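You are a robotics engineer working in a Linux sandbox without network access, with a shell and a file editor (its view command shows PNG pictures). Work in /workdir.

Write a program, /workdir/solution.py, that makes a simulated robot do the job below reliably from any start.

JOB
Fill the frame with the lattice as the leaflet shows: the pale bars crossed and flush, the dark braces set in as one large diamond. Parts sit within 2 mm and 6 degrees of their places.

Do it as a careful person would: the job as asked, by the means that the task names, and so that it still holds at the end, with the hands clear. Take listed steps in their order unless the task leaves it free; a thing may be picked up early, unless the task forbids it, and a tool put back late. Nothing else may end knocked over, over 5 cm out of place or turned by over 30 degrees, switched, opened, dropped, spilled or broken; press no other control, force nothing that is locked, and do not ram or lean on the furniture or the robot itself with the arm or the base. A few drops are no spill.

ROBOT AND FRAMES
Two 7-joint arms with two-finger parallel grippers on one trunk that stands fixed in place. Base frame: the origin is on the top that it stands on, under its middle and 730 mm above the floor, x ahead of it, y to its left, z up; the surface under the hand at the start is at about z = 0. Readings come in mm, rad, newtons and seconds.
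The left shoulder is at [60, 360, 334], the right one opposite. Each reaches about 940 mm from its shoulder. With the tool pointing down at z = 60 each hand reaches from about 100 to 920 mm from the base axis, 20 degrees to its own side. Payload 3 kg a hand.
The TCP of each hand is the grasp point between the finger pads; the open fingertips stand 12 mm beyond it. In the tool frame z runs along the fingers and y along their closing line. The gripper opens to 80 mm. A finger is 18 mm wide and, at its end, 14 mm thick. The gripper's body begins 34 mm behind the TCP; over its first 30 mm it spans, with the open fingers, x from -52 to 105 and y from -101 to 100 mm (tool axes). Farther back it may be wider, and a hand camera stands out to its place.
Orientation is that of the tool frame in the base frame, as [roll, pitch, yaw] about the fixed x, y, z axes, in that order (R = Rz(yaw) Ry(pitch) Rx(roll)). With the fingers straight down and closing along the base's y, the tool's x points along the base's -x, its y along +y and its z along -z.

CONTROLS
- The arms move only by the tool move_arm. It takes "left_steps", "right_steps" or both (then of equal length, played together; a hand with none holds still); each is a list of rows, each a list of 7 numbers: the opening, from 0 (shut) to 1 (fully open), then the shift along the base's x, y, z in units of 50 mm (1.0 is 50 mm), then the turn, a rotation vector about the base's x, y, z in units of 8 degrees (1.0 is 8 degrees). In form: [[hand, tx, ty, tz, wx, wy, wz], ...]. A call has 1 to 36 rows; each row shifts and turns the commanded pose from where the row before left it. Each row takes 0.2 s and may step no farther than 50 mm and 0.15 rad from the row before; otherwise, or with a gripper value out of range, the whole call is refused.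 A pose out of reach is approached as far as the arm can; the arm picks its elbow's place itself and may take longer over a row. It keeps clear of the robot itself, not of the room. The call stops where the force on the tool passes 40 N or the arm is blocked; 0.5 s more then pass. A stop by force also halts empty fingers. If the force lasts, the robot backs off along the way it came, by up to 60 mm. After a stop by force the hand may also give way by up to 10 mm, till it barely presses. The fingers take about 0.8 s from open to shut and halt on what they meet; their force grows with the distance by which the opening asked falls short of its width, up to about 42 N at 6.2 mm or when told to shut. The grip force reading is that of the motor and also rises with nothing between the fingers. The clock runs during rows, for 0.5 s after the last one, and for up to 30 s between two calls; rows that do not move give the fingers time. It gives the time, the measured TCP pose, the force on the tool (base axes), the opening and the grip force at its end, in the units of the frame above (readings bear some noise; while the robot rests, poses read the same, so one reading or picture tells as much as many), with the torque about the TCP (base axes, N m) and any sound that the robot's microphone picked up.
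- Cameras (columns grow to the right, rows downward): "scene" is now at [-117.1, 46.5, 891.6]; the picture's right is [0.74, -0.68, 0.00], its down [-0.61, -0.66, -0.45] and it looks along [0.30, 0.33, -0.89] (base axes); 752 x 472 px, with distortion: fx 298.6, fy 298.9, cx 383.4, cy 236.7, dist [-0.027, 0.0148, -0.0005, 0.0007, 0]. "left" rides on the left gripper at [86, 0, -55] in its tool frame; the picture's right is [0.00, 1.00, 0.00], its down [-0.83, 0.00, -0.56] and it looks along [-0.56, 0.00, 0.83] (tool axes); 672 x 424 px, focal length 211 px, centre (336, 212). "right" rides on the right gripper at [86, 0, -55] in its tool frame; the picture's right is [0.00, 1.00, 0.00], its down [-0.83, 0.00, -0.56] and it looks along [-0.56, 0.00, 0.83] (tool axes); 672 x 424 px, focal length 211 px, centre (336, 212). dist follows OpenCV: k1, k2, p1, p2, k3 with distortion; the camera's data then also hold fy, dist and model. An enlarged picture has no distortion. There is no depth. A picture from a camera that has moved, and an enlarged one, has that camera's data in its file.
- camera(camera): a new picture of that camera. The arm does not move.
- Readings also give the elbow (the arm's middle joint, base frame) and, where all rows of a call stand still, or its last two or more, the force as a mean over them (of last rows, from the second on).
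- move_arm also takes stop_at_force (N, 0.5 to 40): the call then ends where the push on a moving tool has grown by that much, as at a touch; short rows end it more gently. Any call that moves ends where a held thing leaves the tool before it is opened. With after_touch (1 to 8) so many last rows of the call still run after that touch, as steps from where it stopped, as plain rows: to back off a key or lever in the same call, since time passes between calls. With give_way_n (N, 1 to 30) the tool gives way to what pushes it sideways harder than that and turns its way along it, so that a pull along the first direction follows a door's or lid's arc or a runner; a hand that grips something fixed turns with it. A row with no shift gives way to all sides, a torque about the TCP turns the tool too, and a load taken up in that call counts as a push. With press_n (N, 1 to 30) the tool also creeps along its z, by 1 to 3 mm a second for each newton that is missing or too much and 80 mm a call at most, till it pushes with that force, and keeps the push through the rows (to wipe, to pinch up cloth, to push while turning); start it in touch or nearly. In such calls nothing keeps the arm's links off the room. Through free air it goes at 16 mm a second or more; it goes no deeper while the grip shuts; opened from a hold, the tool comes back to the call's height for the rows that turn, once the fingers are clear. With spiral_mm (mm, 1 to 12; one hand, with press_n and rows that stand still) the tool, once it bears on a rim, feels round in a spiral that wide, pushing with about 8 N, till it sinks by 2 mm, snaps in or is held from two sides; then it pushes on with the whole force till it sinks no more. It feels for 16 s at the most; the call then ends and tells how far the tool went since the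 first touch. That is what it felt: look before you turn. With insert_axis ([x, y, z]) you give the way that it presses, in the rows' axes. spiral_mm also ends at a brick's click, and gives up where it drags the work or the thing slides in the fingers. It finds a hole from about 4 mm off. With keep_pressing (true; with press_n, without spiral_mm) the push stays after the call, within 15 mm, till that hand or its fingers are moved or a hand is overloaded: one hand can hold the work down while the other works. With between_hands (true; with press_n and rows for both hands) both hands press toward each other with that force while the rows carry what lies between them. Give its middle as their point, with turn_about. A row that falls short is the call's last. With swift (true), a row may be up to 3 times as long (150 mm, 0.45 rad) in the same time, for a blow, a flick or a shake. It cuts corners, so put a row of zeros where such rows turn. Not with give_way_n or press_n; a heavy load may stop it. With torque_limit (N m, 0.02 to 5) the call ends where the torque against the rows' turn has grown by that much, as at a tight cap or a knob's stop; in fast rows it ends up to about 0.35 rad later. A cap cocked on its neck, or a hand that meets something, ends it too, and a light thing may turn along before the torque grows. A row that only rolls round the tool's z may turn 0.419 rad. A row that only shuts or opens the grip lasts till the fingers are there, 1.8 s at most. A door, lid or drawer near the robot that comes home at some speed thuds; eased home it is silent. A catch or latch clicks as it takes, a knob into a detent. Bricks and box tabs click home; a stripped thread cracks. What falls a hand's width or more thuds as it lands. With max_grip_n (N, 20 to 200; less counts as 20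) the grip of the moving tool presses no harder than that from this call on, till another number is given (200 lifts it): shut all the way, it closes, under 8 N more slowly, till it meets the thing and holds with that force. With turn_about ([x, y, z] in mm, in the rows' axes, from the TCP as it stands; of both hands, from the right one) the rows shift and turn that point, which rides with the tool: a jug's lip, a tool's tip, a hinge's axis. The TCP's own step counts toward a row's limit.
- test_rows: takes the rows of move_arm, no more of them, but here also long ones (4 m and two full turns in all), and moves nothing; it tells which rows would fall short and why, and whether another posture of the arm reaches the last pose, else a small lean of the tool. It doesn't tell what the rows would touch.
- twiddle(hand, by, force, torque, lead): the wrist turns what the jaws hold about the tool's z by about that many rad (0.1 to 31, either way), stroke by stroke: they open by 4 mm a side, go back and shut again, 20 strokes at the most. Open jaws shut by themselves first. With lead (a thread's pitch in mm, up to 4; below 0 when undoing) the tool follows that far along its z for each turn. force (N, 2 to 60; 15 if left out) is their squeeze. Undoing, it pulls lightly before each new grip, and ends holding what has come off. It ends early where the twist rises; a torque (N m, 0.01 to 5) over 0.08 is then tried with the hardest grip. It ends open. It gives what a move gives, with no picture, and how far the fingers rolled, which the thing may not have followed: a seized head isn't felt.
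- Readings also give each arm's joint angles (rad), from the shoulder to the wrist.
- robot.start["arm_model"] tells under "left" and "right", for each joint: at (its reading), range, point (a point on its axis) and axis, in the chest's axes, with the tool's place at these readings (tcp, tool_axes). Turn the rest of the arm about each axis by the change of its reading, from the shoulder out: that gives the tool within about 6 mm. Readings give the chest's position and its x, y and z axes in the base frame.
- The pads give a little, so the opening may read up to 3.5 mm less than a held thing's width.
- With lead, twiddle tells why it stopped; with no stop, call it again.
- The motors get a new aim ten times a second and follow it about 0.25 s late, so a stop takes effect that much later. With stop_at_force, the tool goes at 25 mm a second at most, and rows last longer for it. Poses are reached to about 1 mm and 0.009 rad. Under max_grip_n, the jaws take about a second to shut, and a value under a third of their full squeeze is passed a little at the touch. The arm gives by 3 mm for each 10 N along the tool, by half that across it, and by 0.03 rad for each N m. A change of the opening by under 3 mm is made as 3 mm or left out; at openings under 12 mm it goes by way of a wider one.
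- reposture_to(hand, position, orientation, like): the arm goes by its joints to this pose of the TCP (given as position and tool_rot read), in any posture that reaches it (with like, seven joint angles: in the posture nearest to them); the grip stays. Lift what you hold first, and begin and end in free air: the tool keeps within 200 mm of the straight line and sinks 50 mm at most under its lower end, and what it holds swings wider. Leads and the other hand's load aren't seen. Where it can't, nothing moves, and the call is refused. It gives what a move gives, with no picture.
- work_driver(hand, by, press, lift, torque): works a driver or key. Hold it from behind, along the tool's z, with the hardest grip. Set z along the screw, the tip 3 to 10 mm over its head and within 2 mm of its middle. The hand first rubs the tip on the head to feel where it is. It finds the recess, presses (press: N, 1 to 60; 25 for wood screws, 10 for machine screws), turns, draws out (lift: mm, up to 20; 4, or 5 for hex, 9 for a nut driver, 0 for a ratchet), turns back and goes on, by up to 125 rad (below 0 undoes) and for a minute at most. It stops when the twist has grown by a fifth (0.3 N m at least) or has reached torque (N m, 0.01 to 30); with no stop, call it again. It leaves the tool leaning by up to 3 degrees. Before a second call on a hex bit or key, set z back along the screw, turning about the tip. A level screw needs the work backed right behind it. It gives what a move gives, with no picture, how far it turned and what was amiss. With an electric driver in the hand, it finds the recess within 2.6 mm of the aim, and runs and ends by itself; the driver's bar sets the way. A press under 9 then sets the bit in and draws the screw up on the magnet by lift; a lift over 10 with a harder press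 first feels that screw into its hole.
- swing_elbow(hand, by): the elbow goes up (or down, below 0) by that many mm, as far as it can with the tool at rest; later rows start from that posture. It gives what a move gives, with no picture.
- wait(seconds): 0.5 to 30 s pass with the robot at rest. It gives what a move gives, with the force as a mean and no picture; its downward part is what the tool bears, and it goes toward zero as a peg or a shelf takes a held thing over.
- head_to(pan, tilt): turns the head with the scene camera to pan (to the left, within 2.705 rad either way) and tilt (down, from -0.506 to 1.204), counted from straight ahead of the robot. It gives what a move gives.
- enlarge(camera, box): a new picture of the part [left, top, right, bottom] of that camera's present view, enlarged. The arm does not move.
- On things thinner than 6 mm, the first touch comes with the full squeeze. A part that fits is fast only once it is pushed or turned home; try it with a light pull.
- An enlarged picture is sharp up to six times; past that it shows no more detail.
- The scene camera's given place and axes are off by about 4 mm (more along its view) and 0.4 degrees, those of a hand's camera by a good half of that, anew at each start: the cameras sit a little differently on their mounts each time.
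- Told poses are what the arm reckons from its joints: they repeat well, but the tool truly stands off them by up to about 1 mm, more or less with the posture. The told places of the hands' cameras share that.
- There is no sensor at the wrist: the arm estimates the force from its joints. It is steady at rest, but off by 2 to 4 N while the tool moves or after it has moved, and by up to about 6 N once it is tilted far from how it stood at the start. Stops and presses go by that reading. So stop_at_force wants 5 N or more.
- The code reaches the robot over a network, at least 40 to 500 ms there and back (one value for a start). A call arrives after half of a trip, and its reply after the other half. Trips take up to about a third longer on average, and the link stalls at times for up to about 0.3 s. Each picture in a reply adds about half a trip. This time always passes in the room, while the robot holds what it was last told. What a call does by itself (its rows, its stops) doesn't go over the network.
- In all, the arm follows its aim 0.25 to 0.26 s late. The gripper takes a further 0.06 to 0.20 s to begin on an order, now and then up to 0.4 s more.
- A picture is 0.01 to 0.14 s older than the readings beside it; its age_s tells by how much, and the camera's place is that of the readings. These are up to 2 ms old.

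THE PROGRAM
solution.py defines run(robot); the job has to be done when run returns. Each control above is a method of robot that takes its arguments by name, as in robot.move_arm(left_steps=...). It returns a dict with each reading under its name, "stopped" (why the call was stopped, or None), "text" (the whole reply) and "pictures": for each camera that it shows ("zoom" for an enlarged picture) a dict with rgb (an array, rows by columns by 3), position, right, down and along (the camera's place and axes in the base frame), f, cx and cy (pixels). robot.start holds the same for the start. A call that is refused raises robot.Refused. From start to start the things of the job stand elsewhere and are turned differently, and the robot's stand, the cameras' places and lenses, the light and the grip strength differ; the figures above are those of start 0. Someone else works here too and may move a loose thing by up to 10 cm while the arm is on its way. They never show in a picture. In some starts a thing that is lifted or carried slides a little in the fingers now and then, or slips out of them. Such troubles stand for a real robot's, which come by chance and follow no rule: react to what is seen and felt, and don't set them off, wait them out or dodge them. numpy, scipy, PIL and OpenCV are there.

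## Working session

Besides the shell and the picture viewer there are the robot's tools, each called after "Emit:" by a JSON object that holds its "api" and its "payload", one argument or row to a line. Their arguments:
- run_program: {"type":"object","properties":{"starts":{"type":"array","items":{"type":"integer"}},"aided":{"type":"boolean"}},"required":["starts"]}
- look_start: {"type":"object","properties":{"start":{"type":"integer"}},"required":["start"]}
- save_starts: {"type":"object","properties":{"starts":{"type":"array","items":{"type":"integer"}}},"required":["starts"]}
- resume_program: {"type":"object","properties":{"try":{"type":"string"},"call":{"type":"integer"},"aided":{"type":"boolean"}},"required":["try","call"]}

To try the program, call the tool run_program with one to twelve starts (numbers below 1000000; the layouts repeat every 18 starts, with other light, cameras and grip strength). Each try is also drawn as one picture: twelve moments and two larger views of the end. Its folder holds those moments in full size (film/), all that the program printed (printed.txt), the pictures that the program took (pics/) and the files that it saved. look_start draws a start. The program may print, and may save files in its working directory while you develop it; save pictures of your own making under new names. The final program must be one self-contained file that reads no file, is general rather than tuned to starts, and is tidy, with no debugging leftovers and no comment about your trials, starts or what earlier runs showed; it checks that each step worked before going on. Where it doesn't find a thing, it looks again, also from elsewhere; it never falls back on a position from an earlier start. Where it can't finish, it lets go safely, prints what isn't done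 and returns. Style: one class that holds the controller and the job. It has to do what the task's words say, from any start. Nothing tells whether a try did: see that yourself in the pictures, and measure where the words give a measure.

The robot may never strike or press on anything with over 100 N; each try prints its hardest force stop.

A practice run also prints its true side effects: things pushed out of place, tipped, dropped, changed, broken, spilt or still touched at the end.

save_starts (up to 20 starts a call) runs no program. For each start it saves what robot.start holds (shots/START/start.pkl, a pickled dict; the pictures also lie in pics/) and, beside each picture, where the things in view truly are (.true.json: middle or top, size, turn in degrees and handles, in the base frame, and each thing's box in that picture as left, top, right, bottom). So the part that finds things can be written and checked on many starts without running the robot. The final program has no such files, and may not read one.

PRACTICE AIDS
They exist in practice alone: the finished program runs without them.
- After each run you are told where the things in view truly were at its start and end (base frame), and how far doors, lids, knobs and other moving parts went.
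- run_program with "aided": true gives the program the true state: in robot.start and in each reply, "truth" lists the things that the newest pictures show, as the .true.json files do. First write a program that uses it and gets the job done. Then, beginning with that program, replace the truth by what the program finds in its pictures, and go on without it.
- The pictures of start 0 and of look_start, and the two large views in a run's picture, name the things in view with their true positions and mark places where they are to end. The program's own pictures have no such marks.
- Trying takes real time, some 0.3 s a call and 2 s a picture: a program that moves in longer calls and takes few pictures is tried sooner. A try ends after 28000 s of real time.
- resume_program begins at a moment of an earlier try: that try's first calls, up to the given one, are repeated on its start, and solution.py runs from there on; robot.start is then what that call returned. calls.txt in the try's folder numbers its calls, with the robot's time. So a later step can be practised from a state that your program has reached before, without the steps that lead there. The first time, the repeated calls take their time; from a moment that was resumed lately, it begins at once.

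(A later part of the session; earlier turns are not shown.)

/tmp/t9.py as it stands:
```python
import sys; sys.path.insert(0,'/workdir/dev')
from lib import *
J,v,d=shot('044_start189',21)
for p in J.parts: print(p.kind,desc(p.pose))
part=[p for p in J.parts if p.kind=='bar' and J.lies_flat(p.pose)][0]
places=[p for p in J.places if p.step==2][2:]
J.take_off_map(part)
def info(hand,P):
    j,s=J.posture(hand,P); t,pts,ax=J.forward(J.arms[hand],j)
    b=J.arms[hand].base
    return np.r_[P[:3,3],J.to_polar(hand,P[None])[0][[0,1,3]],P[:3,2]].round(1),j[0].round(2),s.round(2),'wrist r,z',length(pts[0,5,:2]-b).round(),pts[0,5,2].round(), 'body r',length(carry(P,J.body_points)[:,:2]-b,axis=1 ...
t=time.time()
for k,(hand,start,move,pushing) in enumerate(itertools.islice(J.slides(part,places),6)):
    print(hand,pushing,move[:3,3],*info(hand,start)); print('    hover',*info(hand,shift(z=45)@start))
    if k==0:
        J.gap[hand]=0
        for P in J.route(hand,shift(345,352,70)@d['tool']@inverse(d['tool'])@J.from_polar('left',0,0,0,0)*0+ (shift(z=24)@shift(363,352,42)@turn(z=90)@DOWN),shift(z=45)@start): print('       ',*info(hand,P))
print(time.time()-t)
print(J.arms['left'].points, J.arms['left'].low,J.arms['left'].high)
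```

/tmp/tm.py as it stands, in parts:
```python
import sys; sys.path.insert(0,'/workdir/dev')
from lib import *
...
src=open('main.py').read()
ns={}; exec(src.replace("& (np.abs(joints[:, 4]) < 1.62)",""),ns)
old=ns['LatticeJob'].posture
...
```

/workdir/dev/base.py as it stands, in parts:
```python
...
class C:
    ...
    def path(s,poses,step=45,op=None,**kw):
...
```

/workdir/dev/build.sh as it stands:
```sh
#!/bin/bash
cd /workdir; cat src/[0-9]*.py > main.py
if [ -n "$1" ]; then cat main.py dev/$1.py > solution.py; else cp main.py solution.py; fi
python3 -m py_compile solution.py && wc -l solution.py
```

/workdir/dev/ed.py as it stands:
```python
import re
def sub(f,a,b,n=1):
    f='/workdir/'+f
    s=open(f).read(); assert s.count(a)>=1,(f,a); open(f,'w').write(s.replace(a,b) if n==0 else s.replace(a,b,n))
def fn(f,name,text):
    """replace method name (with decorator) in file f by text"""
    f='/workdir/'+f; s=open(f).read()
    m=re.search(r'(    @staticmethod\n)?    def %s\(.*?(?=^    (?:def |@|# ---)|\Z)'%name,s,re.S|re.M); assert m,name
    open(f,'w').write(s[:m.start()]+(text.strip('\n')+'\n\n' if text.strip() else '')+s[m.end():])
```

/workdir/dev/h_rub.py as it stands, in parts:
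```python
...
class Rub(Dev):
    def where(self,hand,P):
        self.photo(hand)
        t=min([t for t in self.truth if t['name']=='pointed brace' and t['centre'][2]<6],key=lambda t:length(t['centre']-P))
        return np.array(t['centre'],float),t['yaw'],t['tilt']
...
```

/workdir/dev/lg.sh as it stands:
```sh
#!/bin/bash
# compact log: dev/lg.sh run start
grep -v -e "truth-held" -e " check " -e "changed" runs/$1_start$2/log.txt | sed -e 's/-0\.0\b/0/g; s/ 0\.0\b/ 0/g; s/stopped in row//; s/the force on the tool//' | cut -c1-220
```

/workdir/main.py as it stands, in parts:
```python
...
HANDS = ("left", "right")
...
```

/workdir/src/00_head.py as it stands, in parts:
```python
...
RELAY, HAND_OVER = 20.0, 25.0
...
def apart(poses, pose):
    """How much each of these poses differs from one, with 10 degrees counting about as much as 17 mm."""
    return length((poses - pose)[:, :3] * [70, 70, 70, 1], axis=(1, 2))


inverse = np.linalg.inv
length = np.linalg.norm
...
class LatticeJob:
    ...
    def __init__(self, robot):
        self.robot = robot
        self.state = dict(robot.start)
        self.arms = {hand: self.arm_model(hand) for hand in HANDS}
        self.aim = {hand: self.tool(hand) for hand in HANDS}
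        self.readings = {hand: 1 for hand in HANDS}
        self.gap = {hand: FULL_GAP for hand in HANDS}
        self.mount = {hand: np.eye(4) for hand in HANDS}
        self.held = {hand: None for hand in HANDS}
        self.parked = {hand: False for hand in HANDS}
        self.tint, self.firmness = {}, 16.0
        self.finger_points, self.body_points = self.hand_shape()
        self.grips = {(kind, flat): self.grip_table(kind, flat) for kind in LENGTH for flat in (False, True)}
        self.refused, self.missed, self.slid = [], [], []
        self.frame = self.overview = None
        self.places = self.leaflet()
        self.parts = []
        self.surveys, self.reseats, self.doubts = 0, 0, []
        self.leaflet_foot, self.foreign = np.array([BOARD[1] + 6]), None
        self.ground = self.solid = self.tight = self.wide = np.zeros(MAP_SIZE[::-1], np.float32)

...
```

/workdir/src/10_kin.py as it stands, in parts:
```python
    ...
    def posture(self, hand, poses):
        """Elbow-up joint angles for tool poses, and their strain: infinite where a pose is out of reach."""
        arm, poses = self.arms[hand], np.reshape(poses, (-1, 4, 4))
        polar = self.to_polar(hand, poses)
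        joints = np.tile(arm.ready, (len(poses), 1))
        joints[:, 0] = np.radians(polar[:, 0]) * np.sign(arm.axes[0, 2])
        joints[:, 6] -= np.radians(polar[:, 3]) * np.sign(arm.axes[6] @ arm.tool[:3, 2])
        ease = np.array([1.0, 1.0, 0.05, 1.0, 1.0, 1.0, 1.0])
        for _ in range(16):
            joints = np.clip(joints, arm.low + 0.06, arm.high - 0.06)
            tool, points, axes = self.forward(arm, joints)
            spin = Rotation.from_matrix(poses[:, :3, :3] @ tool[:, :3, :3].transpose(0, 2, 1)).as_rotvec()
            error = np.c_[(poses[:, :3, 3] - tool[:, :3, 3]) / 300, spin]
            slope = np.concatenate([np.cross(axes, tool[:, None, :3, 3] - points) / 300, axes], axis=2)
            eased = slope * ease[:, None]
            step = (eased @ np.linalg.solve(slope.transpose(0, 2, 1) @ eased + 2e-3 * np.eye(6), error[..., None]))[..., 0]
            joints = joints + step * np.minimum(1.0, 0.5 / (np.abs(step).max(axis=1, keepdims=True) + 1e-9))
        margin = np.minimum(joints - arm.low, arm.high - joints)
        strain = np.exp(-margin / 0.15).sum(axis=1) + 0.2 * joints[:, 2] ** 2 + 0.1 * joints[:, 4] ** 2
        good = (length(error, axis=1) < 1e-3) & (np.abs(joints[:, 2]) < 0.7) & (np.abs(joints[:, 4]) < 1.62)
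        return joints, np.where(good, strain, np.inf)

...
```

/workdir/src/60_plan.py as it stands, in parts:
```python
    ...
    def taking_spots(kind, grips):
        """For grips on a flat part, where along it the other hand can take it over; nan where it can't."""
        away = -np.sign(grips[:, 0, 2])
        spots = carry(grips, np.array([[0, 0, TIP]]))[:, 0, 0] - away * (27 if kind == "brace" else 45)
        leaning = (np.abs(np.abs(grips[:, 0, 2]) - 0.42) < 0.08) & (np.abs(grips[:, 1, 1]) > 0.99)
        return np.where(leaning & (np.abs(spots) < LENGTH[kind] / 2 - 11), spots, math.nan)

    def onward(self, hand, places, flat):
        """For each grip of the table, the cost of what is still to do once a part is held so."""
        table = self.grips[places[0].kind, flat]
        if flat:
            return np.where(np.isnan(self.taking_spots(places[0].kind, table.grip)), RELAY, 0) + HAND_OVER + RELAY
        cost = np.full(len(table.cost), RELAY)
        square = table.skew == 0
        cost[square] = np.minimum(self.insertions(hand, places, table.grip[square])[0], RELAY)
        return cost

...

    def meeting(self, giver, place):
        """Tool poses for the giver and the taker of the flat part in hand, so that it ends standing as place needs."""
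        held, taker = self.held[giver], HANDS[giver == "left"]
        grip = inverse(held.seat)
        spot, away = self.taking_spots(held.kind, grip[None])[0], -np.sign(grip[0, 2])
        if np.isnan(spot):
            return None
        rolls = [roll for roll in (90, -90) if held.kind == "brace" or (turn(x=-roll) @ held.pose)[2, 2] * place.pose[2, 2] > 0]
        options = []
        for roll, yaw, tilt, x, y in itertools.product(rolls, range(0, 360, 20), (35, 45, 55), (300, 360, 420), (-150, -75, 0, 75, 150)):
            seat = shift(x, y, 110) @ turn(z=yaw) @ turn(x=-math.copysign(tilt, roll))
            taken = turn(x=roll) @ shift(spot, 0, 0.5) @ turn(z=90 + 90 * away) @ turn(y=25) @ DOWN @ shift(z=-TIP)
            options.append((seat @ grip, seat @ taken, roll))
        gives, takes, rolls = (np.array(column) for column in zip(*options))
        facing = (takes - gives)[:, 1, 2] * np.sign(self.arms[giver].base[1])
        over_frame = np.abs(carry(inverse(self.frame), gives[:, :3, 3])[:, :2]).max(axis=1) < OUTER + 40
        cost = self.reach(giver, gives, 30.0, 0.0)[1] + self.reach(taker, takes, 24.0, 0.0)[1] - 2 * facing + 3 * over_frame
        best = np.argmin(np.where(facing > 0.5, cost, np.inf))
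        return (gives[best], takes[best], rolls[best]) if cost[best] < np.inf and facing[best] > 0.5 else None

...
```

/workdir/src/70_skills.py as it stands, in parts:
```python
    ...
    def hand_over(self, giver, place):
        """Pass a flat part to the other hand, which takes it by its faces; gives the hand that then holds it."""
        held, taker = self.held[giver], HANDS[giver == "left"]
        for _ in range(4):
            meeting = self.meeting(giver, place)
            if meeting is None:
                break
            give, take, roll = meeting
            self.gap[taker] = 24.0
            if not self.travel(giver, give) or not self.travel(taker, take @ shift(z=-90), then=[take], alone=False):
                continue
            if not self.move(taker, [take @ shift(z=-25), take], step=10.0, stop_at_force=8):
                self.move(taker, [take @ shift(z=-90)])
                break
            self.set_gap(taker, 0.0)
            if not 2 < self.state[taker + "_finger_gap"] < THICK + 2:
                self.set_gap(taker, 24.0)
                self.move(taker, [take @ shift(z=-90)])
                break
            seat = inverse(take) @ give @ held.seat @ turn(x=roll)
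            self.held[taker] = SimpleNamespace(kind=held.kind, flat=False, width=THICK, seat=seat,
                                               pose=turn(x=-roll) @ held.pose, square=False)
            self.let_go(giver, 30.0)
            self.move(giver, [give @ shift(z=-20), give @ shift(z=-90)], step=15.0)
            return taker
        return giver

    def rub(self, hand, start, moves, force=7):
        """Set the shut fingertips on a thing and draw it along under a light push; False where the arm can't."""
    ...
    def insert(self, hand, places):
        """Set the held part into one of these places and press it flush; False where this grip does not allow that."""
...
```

```bash
cd /workdir; cat > /tmp/e.py <<'E'
import sys; sys.path.insert(0,'/workdir/dev')
from ed import *
sub('src/10_kin.py','''        good = (length(error, axis=1) < 1e-3) & (np.abs(joints[:, 2]) < 0.7) & (np.abs(joints[:, 4]) < 1.62)
''','''        flipping = (np.abs(joints[:, 4]) > 1.6) & (np.abs(joints[:, 5]) < 0.25)  # the wrist, when nearly straight
        good = (length(error, axis=1) < 1e-3) & (np.abs(joints[:, 2]) < 0.7) & ~flipping
''')
sub('src/00_head.py','''        self.refused, self.missed, self.slid = [], [], []
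''','''        self.refused, self.missed, self.unpassed, self.slid = [], [], [], []
''')
sub('src/60_plan.py','''            return np.where(np.isnan(self.taking_spots(places[0].kind, table.grip)), RELAY, 0) + HAND_OVER + RELAY
''','''            failures = sum(apart(table.grip, grip) < 60 for giver, grip in self.unpassed if giver == hand)
            return (np.isnan(self.taking_spots(places[0].kind, table.grip)) + failures / 3 + 1) * RELAY + HAND_OVER
''')
sub('src/70_skills.py','''            return taker
        return giver
''','''            return taker
        self.unpassed.append((giver, inverse(held.seat)))
        return giver
''')
E
python3 /tmp/e.py; dev/build.sh h_log; python3 /tmp/t9.py | grep -A1 '^left'; sed -i 's/"& (np.abs(joints\[:, 4\]) < 1.62)"/"\& ~flipping"/' /tmp/tm.py; python3 /tmp/tm.py 2>&1 | sed 's/np.float64//g' | awk '{n=NF; print}' | cut -c1-150 | head -40
```

```text
1689 solution.py
left False [-32.36  13.33   0.  ] [181.7 593.8  19.3  62.5 263.6  52.9  -0.1  -0.3  -1. ] [-1.09  0.22  0.    2.89  0.13  0.35  0.02] [0.38] wrist r,z 244.0 243.0 body r 180.0
    hover [181.7 593.8  64.3  62.5 263.6  52.9  -0.1  -0.3  -1. ] [-1.1   0.02  0.    2.93  0.08  0.51  0.05] [0.49] wrist r,z 244.0 288.0 body r 180.0
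--
left False [-34.34   6.76   0.  ] [181.7 593.8  19.3  62.5 263.6  52.9  -0.1  -0.3  -1. ] [-1.09  0.22  0.    2.89  0.13  0.35  0.02] [0.38] wrist r,z 244.0 243.0 body r 180.0
    hover [181.7 593.8  64.3  62.5 263.6  52.9  -0.1  -0.3  -1. ] [-1.1   0.02  0.    2.93  0.08  0.51  0.05] [0.49] wrist r,z 244.0 288.0 body r 180.0
left False [-35.    -0.07   0.  ] [181.7 593.8  19.3  62.5 263.6  52.9  -0.1  -0.3  -1. ] [-1.09  0.22  0.    2.89  0.13  0.35  0.02] [0.38] wrist r,z 244.0 243.0 body r 180.0
    hover [181.7 593.8  64.3  62.5 263.6  52.9  -0.1  -0.3  -1. ] [-1.1   0.02  0.    2.93  0.08  0.51  0.05] [0.49] wrist r,z 244.0 288.0 body r 180.0
left False [-34.31  -6.9    0.  ] [180.  562.4  20.   59.3 235.3  56.   -0.2  -0.5  -0.9] [-1.06  0.24  0.    2.84  0.15  0.59  0.02] [0.27] wrist r,z 262.0 243.0 body r 174.0
    hover [180.  562.4  65.   59.3 235.3  56.   -0.2  -0.5  -0.9] [-1.07  0.05  0.    2.87  0.12  0.74  0.05] [0.34] wrist r,z 262.0 288.0 body r 174.0
left False [-30.65  45.67   0.  ] [176.4 524.5  20.   54.7 201.6  45.7  -0.3  -0.4  -0.9] [-0.96  0.2   0.    2.93  0.01  0.53  0.  ] [0.5] wrist r,z 229.0 243.0 body r 142.0
    hover [176.4 524.5  65.   54.7 201.6  45.7  -0.3  -0.4  -0.9] [-0.96 -0.01  0.    2.97  0.01  0.71  0.  ] [0.65] wrist r,z 229.0 288.0 body r 142.0
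left False [-38.97  38.81   0.  ] [176.4 524.5  20.   54.7 201.6  45.7  -0.3  -0.4  -0.9] [-0.96  0.2   0.    2.93  0.01  0.53  0.  ] [0.5] wrist r,z 229.0 243.0 body r 142.0
    hover [176.4 524.5  65.   54.7 201.6  45.7  -0.3  -0.4  -0.9] [-0.96 -0.01  0.    2.97  0.01  0.71  0.  ] [0.65] wrist r,z 229.0 288.0 body r 142.0
[('bar', array([459.9, 469.9,  19. ,  90. ,   0. , 180. ])), ('bar', array([418. , 469.9,  19. ,  90. ,   0. , 180. ])), ('bar', array([376. , 469.8, 
bar left 900 [ 0.4 -5.1] 90 ([1.65, 0.92], (0.29), [1.58, 0.56], (0.27)) ([1.65, 0.92], (0.29), [1.58, 0.56], (0.27))
bar left 900 [ 0.4 -5.1] -90 ([-1.79, 0.4], (0.34), [0.51, 1.37], (0.07)) ([-1.79, 0.4], (0.34), [0.51, 1.37], (0.07))
bar left 925 [  0.4 -51.1] 90 ([1.67, 0.94], (0.32), [1.7, 0.51], (0.31)) ([1.67, 0.94], (0.32), [1.7, 0.51], (0.31))
bar left 925 [  0.4 -51.1] -90 ([-1.91, 0.41], (0.4), [0.61, 1.35], (0.09)) ([-1.91, 0.41], (0.4), [0.61, 1.35], (0.09))
bar left 990 [-0.4  5.1] 90 ([-1.79, 0.4], (0.34), [0.51, 1.37], (0.07)) ([-1.79, 0.4], (0.34), [0.51, 1.37], (0.07))
bar left 990 [-0.4  5.1] -90 ([1.65, 0.92], (0.29), [1.58, 0.56], (0.27)) ([1.65, 0.92], (0.29), [1.58, 0.56], (0.27))
bar left 1010 [-0.4 51.1] 90 ([-1.91, 0.41], (0.4), [0.61, 1.35], (0.09)) ([-1.91, 0.41], (0.4), [0.61, 1.35], (0.09))
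bar left 1010 [-0.4 51.1] -90 ([1.67, 0.94], (0.32), [1.7, 0.51], (0.31)) ([1.67, 0.94], (0.32), [1.7, 0.51], (0.31))
bar left 1080 [-0.4  5.1] 90 ([1.12, 1.16], (0.14), [-2.13, 0.44], (0.56)) ([1.12, 1.16], (0.14), [-2.13, 0.44], (0.56))
bar left 1080 [-0.4  5.1] -90 ([-1.84, 0.38], (0.35), [0.84, 1.27], (0.09)) ([-1.84, 0.38], (0.35), [0.84, 1.27], (0.09))
bar left 1100 [-0.4 51.1] 90 ([1.07, 1.2], (0.12), [-2.29, 0.39], (0.63)) ([1.07, 1.2], (0.12), [-2.29, 0.39], (0.63))
bar left 1100 [-0.4 51.1] -90 ([-1.93, 0.44], (0.4), [1.01, 1.19], (0.14)) ([-1.93, 0.44], (0.4), [1.01, 1.19], (0.14))
bar right 900 [ 0.4 -5.1] 90 ([-2.27, 0.78], (0.64), [0.73, 1.07], (0.09)) ([-2.27, 0.78], (0.64), [0.73, 1.07], (0.09))
bar right 900 [ 0.4 -5.1] -90 ([1.51, 0.99], (0.26), [1.62, 0.49], (0.27)) ([1.51, 0.99], (0.26), [1.62, 0.49], (0.27))
bar right 925 [  0.4 -51.1] 90 ([-2.18, 0.78], (0.56), [0.71, 1.06], (0.09)) ([-2.18, 0.78], (0.56), [0.71, 1.06], (0.09))
bar right 925 [  0.4 -51.1] -90 ([1.67, 0.94], (0.32), [1.7, 0.51], (0.31)) ([1.67, 0.94], (0.32), [1.7, 0.51], (0.31))
bar right 990 [-0.4  5.1] 90 ([1.51, 0.99], (0.26), [1.62, 0.49], (0.27)) ([1.51, 0.99], (0.26), [1.62, 0.49], (0.27))
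bar right 990 [-0.4  5.1] -90 ([-2.27, 0.78], (0.64), [0.73, 1.07], (0.09)) ([-2.27, 0.78], (0.64), [0.73, 1.07], (0.09))
bar right 1010 [-0.4 51.1] 90 ([1.67, 0.94], (0.32), [1.7, 0.51], (0.31)) ([1.67, 0.94], (0.32), [1.7, 0.51], (0.31))
bar right 1010 [-0.4 51.1] -90 ([-2.18, 0.78], (0.56), [0.71, 1.06], (0.09)) ([-2.18, 0.78], (0.56), [0.71, 1.06], (0.09))
bar right 1080 [-0.4  5.1] 90 ([-2.28, 0.39], (0.62), [1.07, 1.2], (0.12)) ([-2.28, 0.39], (0.62), [1.07, 1.2], (0.12))
bar right 1080 [-0.4  5.1] -90 ([1.0, 1.2], (0.14), [-1.94, 0.44], (0.41)) ([1.0, 1.2], (0.14), [-1.94, 0.44], (0.41))
bar right 1100 [-0.4 51.1] 90 ([-2.12, 0.44], (0.56), [1.12, 1.16], (0.14)) ([-2.12, 0.44], (0.56), [1.12, 1.16], (0.14))
bar right 1100 [-0.4 51.1] -90 ([0.84, 1.27], (0.09), [-1.85, 0.38], (0.35)) ([0.84, 1.27], (0.09), [-1.85, 0.38], (0.35))
brace left 533 [  0.4 -24.1] 90 ([1.66, 0.93], (0.3), [1.68, 0.52], (0.3)) ([1.66, 0.93], (0.3), [1.68, 0.52], (0.3))
brace left 588 [-0.4 18.1] 90 ([1.65, 0.93], (0.3), [1.66, 0.53], (0.3)) ([1.65, 0.93], (0.3), [1.66, 0.53], (0.3))
brace left 638 [-0.4 18.1] 90 ([-2.03, 0.4], (0.44), [1.0, 1.21], (0.13)) ([-2.03, 0.4], (0.44), [1.0, 1.21], (0.13))
brace left 683 [  0.4 -24.1] 90 ([-2.01, 0.41], (0.44), [1.0, 1.2], (0.13)) ([-2.01, 0.41], (0.44), [1.0, 1.2], (0.13))
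brace right 533 [  0.4 -24.1] 90 ([1.66, 0.93], (0.3), [1.68, 0.52], (0.3)) ([1.66, 0.93], (0.3), [1.68, 0.52], (0.3))
brace right 588 [-0.4 18.1] 90 ([1.65, 0.93], (0.3), [1.66, 0.53], (0.3)) ([1.65, 0.93], (0.3), [1.66, 0.53], (0.3))
brace right 638 [-0.4 18.1] 90 ([0.99, 1.21], (0.13), [-2.03, 0.4], (0.44)) ([0.99, 1.21], (0.13), [-2.03, 0.4], (0.44))
brace right 683 [  0.4 -24.1] 90 ([0.99, 1.21], (0.12), [-2.04, 0.4], (0.45)) ([0.99, 1.21], (0.12), [-2.04, 0.4], (0.45))
```

```bash
cd /workdir; cat > /tmp/e.py <<'E'
import sys; sys.path.insert(0,'/workdir/dev')
from ed import *
sub('src/70_skills.py','''        held, taker = self.held[giver], HANDS[giver == "left"]
        for _ in range(4):
            meeting = self.meeting(giver, place)
''','''        held, taker = self.held[giver], HANDS[giver == "left"]
        (spot,) = self.taking_spots(held.kind, inverse(held.seat)[None])
        if np.isnan(spot):
            return giver
        for _ in range(4):
            meeting = self.meeting(giver, place, spot)
''')
sub('src/60_plan.py','''    def meeting(self, giver, place):
        """Tool poses for the giver and the taker of the flat part in hand, so that it ends standing as place needs."""
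        held, taker = self.held[giver], HANDS[giver == "left"]
        grip = inverse(held.seat)
        spot, away = self.taking_spots(held.kind, grip[None])[0], -np.sign(grip[0, 2])
        if np.isnan(spot):
            return None
''','''    def meeting(self, giver, place, spot):
        """Tool poses that pass on the flat part in hand at this spot along it, so that it ends standing as place needs."""
        held, taker = self.held[giver], HANDS[giver == "left"]
        grip = inverse(held.seat)
        away = -np.sign(grip[0, 2])
''')
E
python3 /tmp/e.py; dev/build.sh h_log; cat dev/odd.sh; dev/odd.sh 046 171 198 199 200 201 202 203 204 206 | cut -c1-170
```

```text
1690 solution.py
#!/bin/bash
# odd lines of a run: dev/odd.sh run starts...
r=$1; shift
for s in "$@"; do echo == $s; dev/lg.sh $r $s | awk '/Looking|Trace|Error|REFUSED|lost|survey|hand_over|set_down|passed|blocked|None/ || ($3=="insert" && $4>1.2) || ($3=="press" && ($4>0.9||$4<-0.9)) || ($3=="look" && $NF<0.7) || ($3=="measure" && $NF<0.75) || ($3=="level" && ($4>2||$4<-2))' | cut -c1-${W:-125} | head -${N:-40}; done
== 171
  92 #17 survey (6 8) [343.4 250.8 0 0 0 0]
 244 #21 plan None
 318 #31 survey (4 8) [343.4 250.8 0 0 0 0]
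 347 #32 lost 0.00 16.00 [161.6 566.1 60.8]
Looking again: the left hand does not hold its bar.
 392 #42 survey (4 8) [343.4 250.8 0 0 0 0]
 450 #43 hand_over left right
 465 #43 set_down right [318.6 0.7 19.0]
 553 #46 lost 0.00 5.00 [417.0 545.2 69.7]
Looking again: the left hand does not hold its bar.
 591 #56 survey (3 8) [343.4 250.8 0 0 0 0]
 697 #60 measure [-0.5 -0.6 0 0.1 0.3 0] [-0.9 0.1 0 0 0 0.1] 0.79 0.70
1194 #77 set_down left [418.5 100.8 19.0]
== 198
 104 #18 survey (6 8) [343.2 400.7 0 0 0 0]
 368 #26 measure [0.2 -0.9 0.5 0 0.1 0.1] [-1.2 0 0.1 0 0 0] 0.90 0.73
 374 #26 insert 5.81 [-1.8 -0.2 -5.5 -0.2 -0.2 0] (1.50 0.40 -1.40) 0.00
 736 #37 lost 0.00 5.00 [338.4 23.3 75.1]
Looking again: the right hand does not hold its brace.
 783 #47 survey (0 5) [343.2 400.7 0 0 0 0]
 831 #49 REFUSED right [278.6 428.6 67.4 -162.2 -67.2 -14.2]
 856 #49    stop right None [88.1 371.7 -287.0] (-0.40 -0.70 1.20)
1017 #55 plan None
1107 #65 survey (0 1) [343.2 400.7 0 0 0 0]
1142 #66 hand_over right left
1156 #66 lost 0.00 5.00 [409.4 141.6 43.2]
Looking again: the left hand does not hold its brace.
1198 #76 survey (0 1) [343.2 400.7 0 0 0 0]
== 199
  89 #17 survey (6 8) [292.3 350.1 0 0 0 0.1]
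 210 #20 set_down left [167.6 74.9 19.0]
 236 #21 level 2.74 (1.10 0.50 0.30) 16.00
 306 #23 REFUSED left [117.6 22.9 63.4 -117.5 -117.5 -18.7]
 306 #23 REFUSED left [92.6 -2.2 63.4 -117.5 -117.5 -18.7]
 320 #23 set_down left [167.6 74.9 19.0]
 347 #24 lost 0.00 5.00 [245.5 279.8 116.8]
Looking again: the right hand does not hold its bar.
 406 #34 survey (4 8) [292.3 350.1 0 0 0 0.1]
 445 #35 lost 0.00 16.00 [306.9 187.3 104.4]
Looking again: the right hand does not hold its bar.
 488 #45 survey (4 8) [292.3 350.1 0 0 0 0.1]
 555 #46 hand_over left right
 577 #46 set_down right [292.7 0.1 19.0]
 598 #47    stop right None [4.2 -7.3 0.9] (-0.40 0.40 -1.70)
 678 #50 measure [-0.6 -0.6 0 -0.1 0.1 0.2] [-0.5 0.2 0.1 0 0 0.1] 0.81 0.67
 749 #52 measure [-0.1 -1.1 0.2 0 0 0.1] [-0.6 0 -0.1 0 0 -0.1] 0.79 0.61
 822 #54 measure [0.1 -0.4 0.6 -0.1 0.1 0.2] [-0.3 -0.2 0 0 0 -0.2] 0.81 0.69
 834 #54    stop left row 10 (left hand): the arm was blocked (arm near the robot's body); the commanded pose is now the meas
Looking again: the left arm was held up on its way.
 835 #54    stop left None [0.0 -0.1 -42.7] (0.90 -0.40 0.20)
 836 #54    stop left None [0.2 0.1 -40.9] (0.80 1.30 -0.30)
 872 #62 survey (1 8) [292.3 350.1 0 0 0 0.1]
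1134 #70    stop right row 3 (right hand): F passed its l [-10.0 0.8 11.0] (0.80 0.30 0.40)
1137 #70    stop right None [98.2 395.6 -251.8] (-0.70 -0.70 -1.00)
1137 #70 REFUSED right [176.0 196.5 78.4 177.1 19.9 -15.5]
1139 #70    stop right None [98.2 395.5 -250.9] (-0.10 0.20 -1.70)
1222 #74 set_down left [417.4 200.2 19.0]
1278 #77 hand_over left left
1289 #77 set_down left [417.1 500.2 13.5]
1323 #78 hand_over left right
1348 #78 set_down right [342.7 0.1 19.0]
1414 #81 hand_over left left
1422 #81 set_down left [392.4 200.2 13.5]
1455 #82 hand_over left right
1477 #82 set_down right [367.7 0.2 19.0]
1524 #84    stop right row 14 (right hand): F passed its  [-0.5 -0.6 10.7] (-1.40 -0.20 2.60)
== 200
  82 #17 survey (6 8) [342.1 0.7 0 0 0 -0.1]
 200 #20 set_down right [167.2 76.1 8.0]
 264 #22 press 1.20 -1.20 right 2.43 [296.0 71.5] [272.9 98.9]
 264 #22 plan None
 340 #32 survey (4 8) [342.1 0.7 0 0 0 -0.1]
 379 #33    stop right None [30.2 184.9 -147.2] (-1.20 -0.40 -0.10)
 402 #33 hand_over right right
 420 #33 set_down right [416.1 -424.4 2.5]
 455 #34 hand_over right left
 473 #34 set_down left [342.4 150.7 19.0]
 763 #43 lost 0.00 5.00 [446.2 -167.8 77.5]
Looking again: the right hand does not hold its brace.
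 803 #53 survey (0 8) [342.1 0.7 0 0 0 -0.1]
1083 #64 level -2.80 (-1.20 3.60 0.60) 16.00
1132 #66 set_down right [441.7 -149.5 19.0]
1210 #69 hand_over right left
1230 #69 set_down left [391.7 -149.4 19.0]
== 201
  79 #17 survey (6 8) [342.7 0.9 0 0 0 0.3]
 790 #41 set_down left [467.1 126.5 19.0]
 862 #44 set_down right [468.3 -123.5 19.0]
 919 #47 hand_over left left
 928 #47 set_down left [393.8 -248.8 13.5]
 944 #48 lost 0.00 16.00 [412.7 -249.2 26.3]
Looking again: the right hand does not hold its brace.
 978 #58 survey (0 1) [342.7 0.9 0 0 0 0.3]
1018 #59 hand_over right left
1040 #59 set_down left [393.4 -148.8 19.0]
== 202
  86 #17 survey (6 8) [342.3 -99.9 0 0 0 -0.1]
 338 #25 insert 3.30 [0 -0.3 -3.3 -0.1 -0.1 0] (0.80 0.80 0.90) 0.00
 370 #25    stop left row 12 (left hand): F passed its l [0.6 -0.7 11.6] (1.10 0.90 0.70)
 380 #25 press 1.00 -0.40 left 2.72 [413.0 -53.8] [440.4 -30.7]
 707 #38 look brace [-0.4 -0.2 0 0 0 0.4] 0.65
 807 #42 lost 50.20 57.00 [469.2 -276.6 76.6]
Looking again: the right hand does not hold its brace.
 844 #52 survey (0 2) [342.3 -99.9 0 0 0 -0.1]
 864 #53 lost 0.00 5.00 [200.4 -189.2 170.9]
Looking again: the left hand does not hold its brace.
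 926 #63 survey (0 2) [342.3 -99.9 0 0 0 -0.1]
 967 #64 hand_over left right
 982 #64 set_down right [342.4 50.1 19.0]
1074 #67 hand_over left right
1096 #67 set_down right [342.4 50.1 19.0]
== 203
 100 #17 survey (6 8) [342.8 -99.7 0 0 0 0.1]
 149 #18 lost 0.00 5.00 [291.6 147.2 66.4]
Looking again: the right hand does not hold its bar.
 195 #28 survey (6 8) [342.8 -99.7 0 0 0 0.1]
 808 #46 measure [0.2 -1.1 0.6 -0.1 0.2 -0.2] [0.6 0.2 0.1 0 0 0.1] 0.46 0.39
 869 #47 set_down right [468.0 -224.5 19.0]
 942 #50 set_down right [368.4 -524.6 8.0]
1022 #53 set_down left [167.8 -99.9 8.0]
1103 #56 set_down right [468.0 -224.5 19.0]
1162 #59 hand_over right right
1173 #59 set_down right [468.3 -449.5 13.5]
1208 #60 hand_over right left
1228 #60 set_down left [442.3 175.5 19.0]
== 204
  91 #17 survey (6 8) [342.2 -99.7 0 0 0 -0.1]
 712 #36 level -2.06 (0.10 -0.70 0.60) 16.00
 905 #45 measure [1.0 0.5 0 0 0.2 0.4] [0.3 0.2 -0.1 0 0 0] 0.58 0.43
== 206
  88 #17 survey (6 8) [343.6 0.4 0 0 0 0]
 891 #42 set_down left [168.5 -99.5 8.0]
 957 #45 hand_over right right
 969 #45 set_down right [468.5 -124.7 13.5]
1003 #46 hand_over right left
1025 #46 set_down left [393.5 -149.6 19.0]
```

```bash
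cd /workdir; python3 - <<'E'
from PIL import Image
ims=[Image.open(f'runs/046_start{s}/film.png').crop((0,600,1280,1000)) for s in (199,201)]
im=Image.new('RGB',(1280,800))
for k,i in enumerate(ims): im.paste(i,(0,400*k))
im.save('/tmp/a.png')
E
```

```text
(no output)
```

View /tmp/a.png

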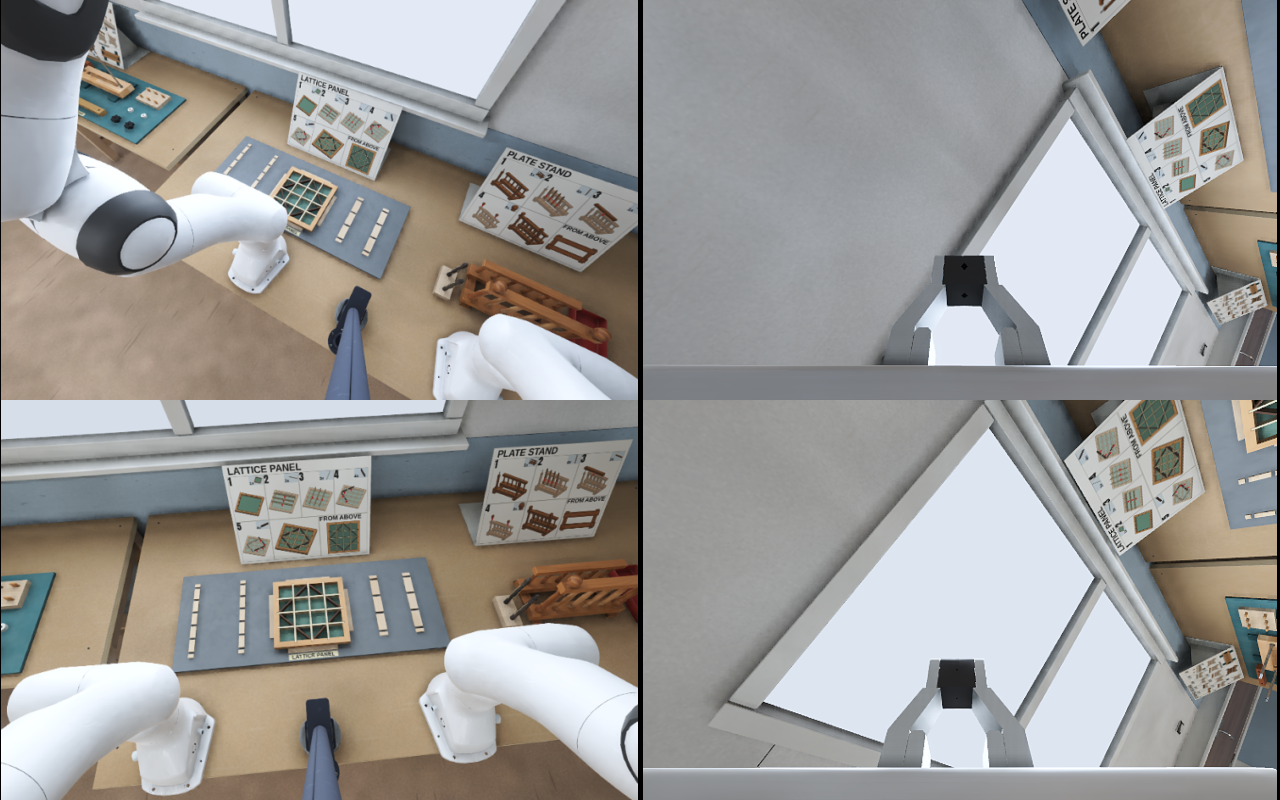

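```bash
cd /workdir; dev/lg.sh 046 199 | awk '($1>795 && $1<880) || ($1>1060 && $1<1230)' | cut -c1-220; echo; dev/lg.sh 046 198 | awk '($1>783 && $1<900)' | cut -c1-200;  echo; dev/lg.sh 046 200 | awk '($1>264 && $1<425)' | cut -c1-200
```

```text
 802 #52 press -0.10 -0.49 left 3.33 [358.3 348.9] [385.6 372.0]
 802 #52 plan (left bar [409.0 619.5 19.0 127.1 127.4 0] 665 2.49)
 808 #53 look bar [1.1 0.3 0 0 0 -0.2] 0.98
 821 #53 level 0.23 (1.80 0.40 1.00) 16.00
 822 #54 measure [0.1 -0.4 0.6 -0.1 0.1 0.2] [-0.3 -0.2 0 0 0 -0.2] 0.81 0.69
 827 #54 insert 0.03 [0 -0.2 0 -0.2 -0.1 -0.1] (1.40 1.40 2.40) 0.00
 834 #54    stop left row 10 (left hand): the arm was blocked (arm near the robot's body); the commanded pose is now the measured one [125.6 10.8 -4.3] (1.80 0.60 0.90)
 835 #54    stop left None [0.0 -0.1 -42.7] (0.90 -0.40 0.20)
 836 #54    stop left None [0.2 0.1 -40.9] (0.80 1.30 -0.30)
 872 #62 frame [-0.1 -0.4 0.4 -0.2 -0.2 0.5]
 872 #62 survey (1 8) [292.3 350.1 0 0 0 0.1]
1061 #68 insert 0.09 [0.8 -0.1 -0.2 -0.2 -0.3 0] (-0.50 -0.40 0.50) 8.51
1086 #68 press 0.10 -0.60 right 7.73 [222.9 373.1] [223.0 252.0]
1086 #68 plan (right brace [432.7 24.3 19.0 0 0 58.8] 224 3.51)
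1092 #69 look brace [-0.6 0.2 0 0 0 0.6] 0.97
1108 #69 level -0.30 (0.90 0.50 1.40) 16.00
1109 #70 measure [1.0 1.2 0.2 -0.1 0.1 0] [-0.5 -0.9 0 0.1 0 0.2] 0.82 1.00
1113 #70 insert 0.15 [0.0 -0.7 -0.2 0 -0.1 -0.1] (0.40 -0.70 0.40) 8.57
1134 #70    stop right row 3 (right hand): F passed its l [-10.0 0.8 11.0] (0.80 0.30 0.40)
1135 #70 press -0.50 0.01 right 7.95 [271.5 423.6] [271.5 452.3]
1135 #70 plan (right brace [174.0 196.0 19.0 0 0 12.8] 168 2.46)
1137 #70    stop right None [98.2 395.6 -251.8] (-0.70 -0.70 -1.00)
1137 #70 REFUSED right [176.0 196.5 78.4 177.1 19.9 -15.5]
1137 #70 plan (right brace [174.0 196.0 19.0 0 0 12.8] 224 2.47)
1139 #70    stop right None [98.2 395.5 -250.9] (-0.10 0.20 -1.70)
1147 #71 look brace [-0.2 0.7 0 0 0 0.1] 0.99
1147 #71 plan (right brace [173.6 196.7 19.0 0 0 12.9] 448 5.94)
1149 #72 look brace [0.2 0.2 0 0 0 0] 0.98
1162 #72 level -0.20 (-0.20 0.40 2.70) 16.00
1164 #73 measure [-0.6 0.3 0.6 0 -0.1 -0.1] [0.1 -0.1 0 -0.2 0 0.2] 0.66 1.00
1168 #73 insert -0.41 [0.1 -0.2 0.4 0 0.1 -0.4] (0.20 0.60 1.20) 8.68
1191 #73 press -0.30 -0.10 right 4.22 [269.2 280.7] [269.3 252.0]
1191 #73 plan (left brace [472.0 253.6 8.0 0 0 101.2] 81 23.80)
1204 #74 look brace [-0.7 0.1 0 0 0 0.3] 0.87
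1222 #74 set_down left [417.4 200.2 19.0]
1222 #74 plan (left brace [417.4 200.2 19.0 0 0 -30.0] 448 1.65)
1227 #75 look brace [1.4 -0.7 0 0 0 -0.4] 0.99

 802 #48 look brace [0.5 -0.2 0 0 0 0.2] 0.94
 822 #48 level 0.20 (-0.10 -1.40 3.00) 16.00
 823 #49 measure [0.5 0.9 0.6 0 0 0.2] [0.6 0.3 0 -0.1 0 0] 0.70 1.00
 828 #49 insert 0.13 [0.2 -0.1 -0.1 0.1 0 0] (-0.10 -1.70 2.10) 8.31
 831 #49 REFUSED right [278.6 428.6 67.4 -162.2 -67.2 -14.2]
 854 #49 press -0.20 -0.18 right 7.28 [277.2 429.7] [248.6 429.7]
 854 #49 plan (left brace [481.8 167.2 19.0 0 0 0.6] 224 1.22)
 856 #49    stop right None [88.1 371.7 -287.0] (-0.40 -0.70 1.20)
 866 #50 look brace [0.6 0.5 0 0 0 -0.5] 0.95
 880 #50 level 0.00 (-0.50 -0.20 -1.30) 16.00
 882 #51 measure [-0.6 0.5 0 0 0.1 0.4] [0.2 0.6 0 0.1 0 -0.2] 0.65 1.00
 887 #51 insert -0.69 [-0.1 0.4 0.7 0 0.1 -0.1] (-0.60 -0.10 -1.10) 8.35

 286 #22 rub -1.80 [1.0 4.2 0.7] (-1.50 8.30 11.10)
 340 #32 frame [-1.1 0 -0.5 0.1 -0.2 0.2]
 340 #32 survey (4 8) [342.1 0.7 0 0 0 -0.1]
 340 #32 plan (right bar [159.7 253.2 3.0 -66.3 -73.7 73.7] 900 47.23)
 371 #33 look bar [1.1 0 -0.3 0 0 0] 0.87
 379 #33    stop right None [30.2 184.9 -147.2] (-1.20 -0.40 -0.10)
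 402 #33 hand_over right right
 420 #33 set_down right [416.1 -424.4 2.5]
 420 #33 plan (right bar [416.1 -424.4 2.5 0 -127.3 127.3] 1170 46.29)
```

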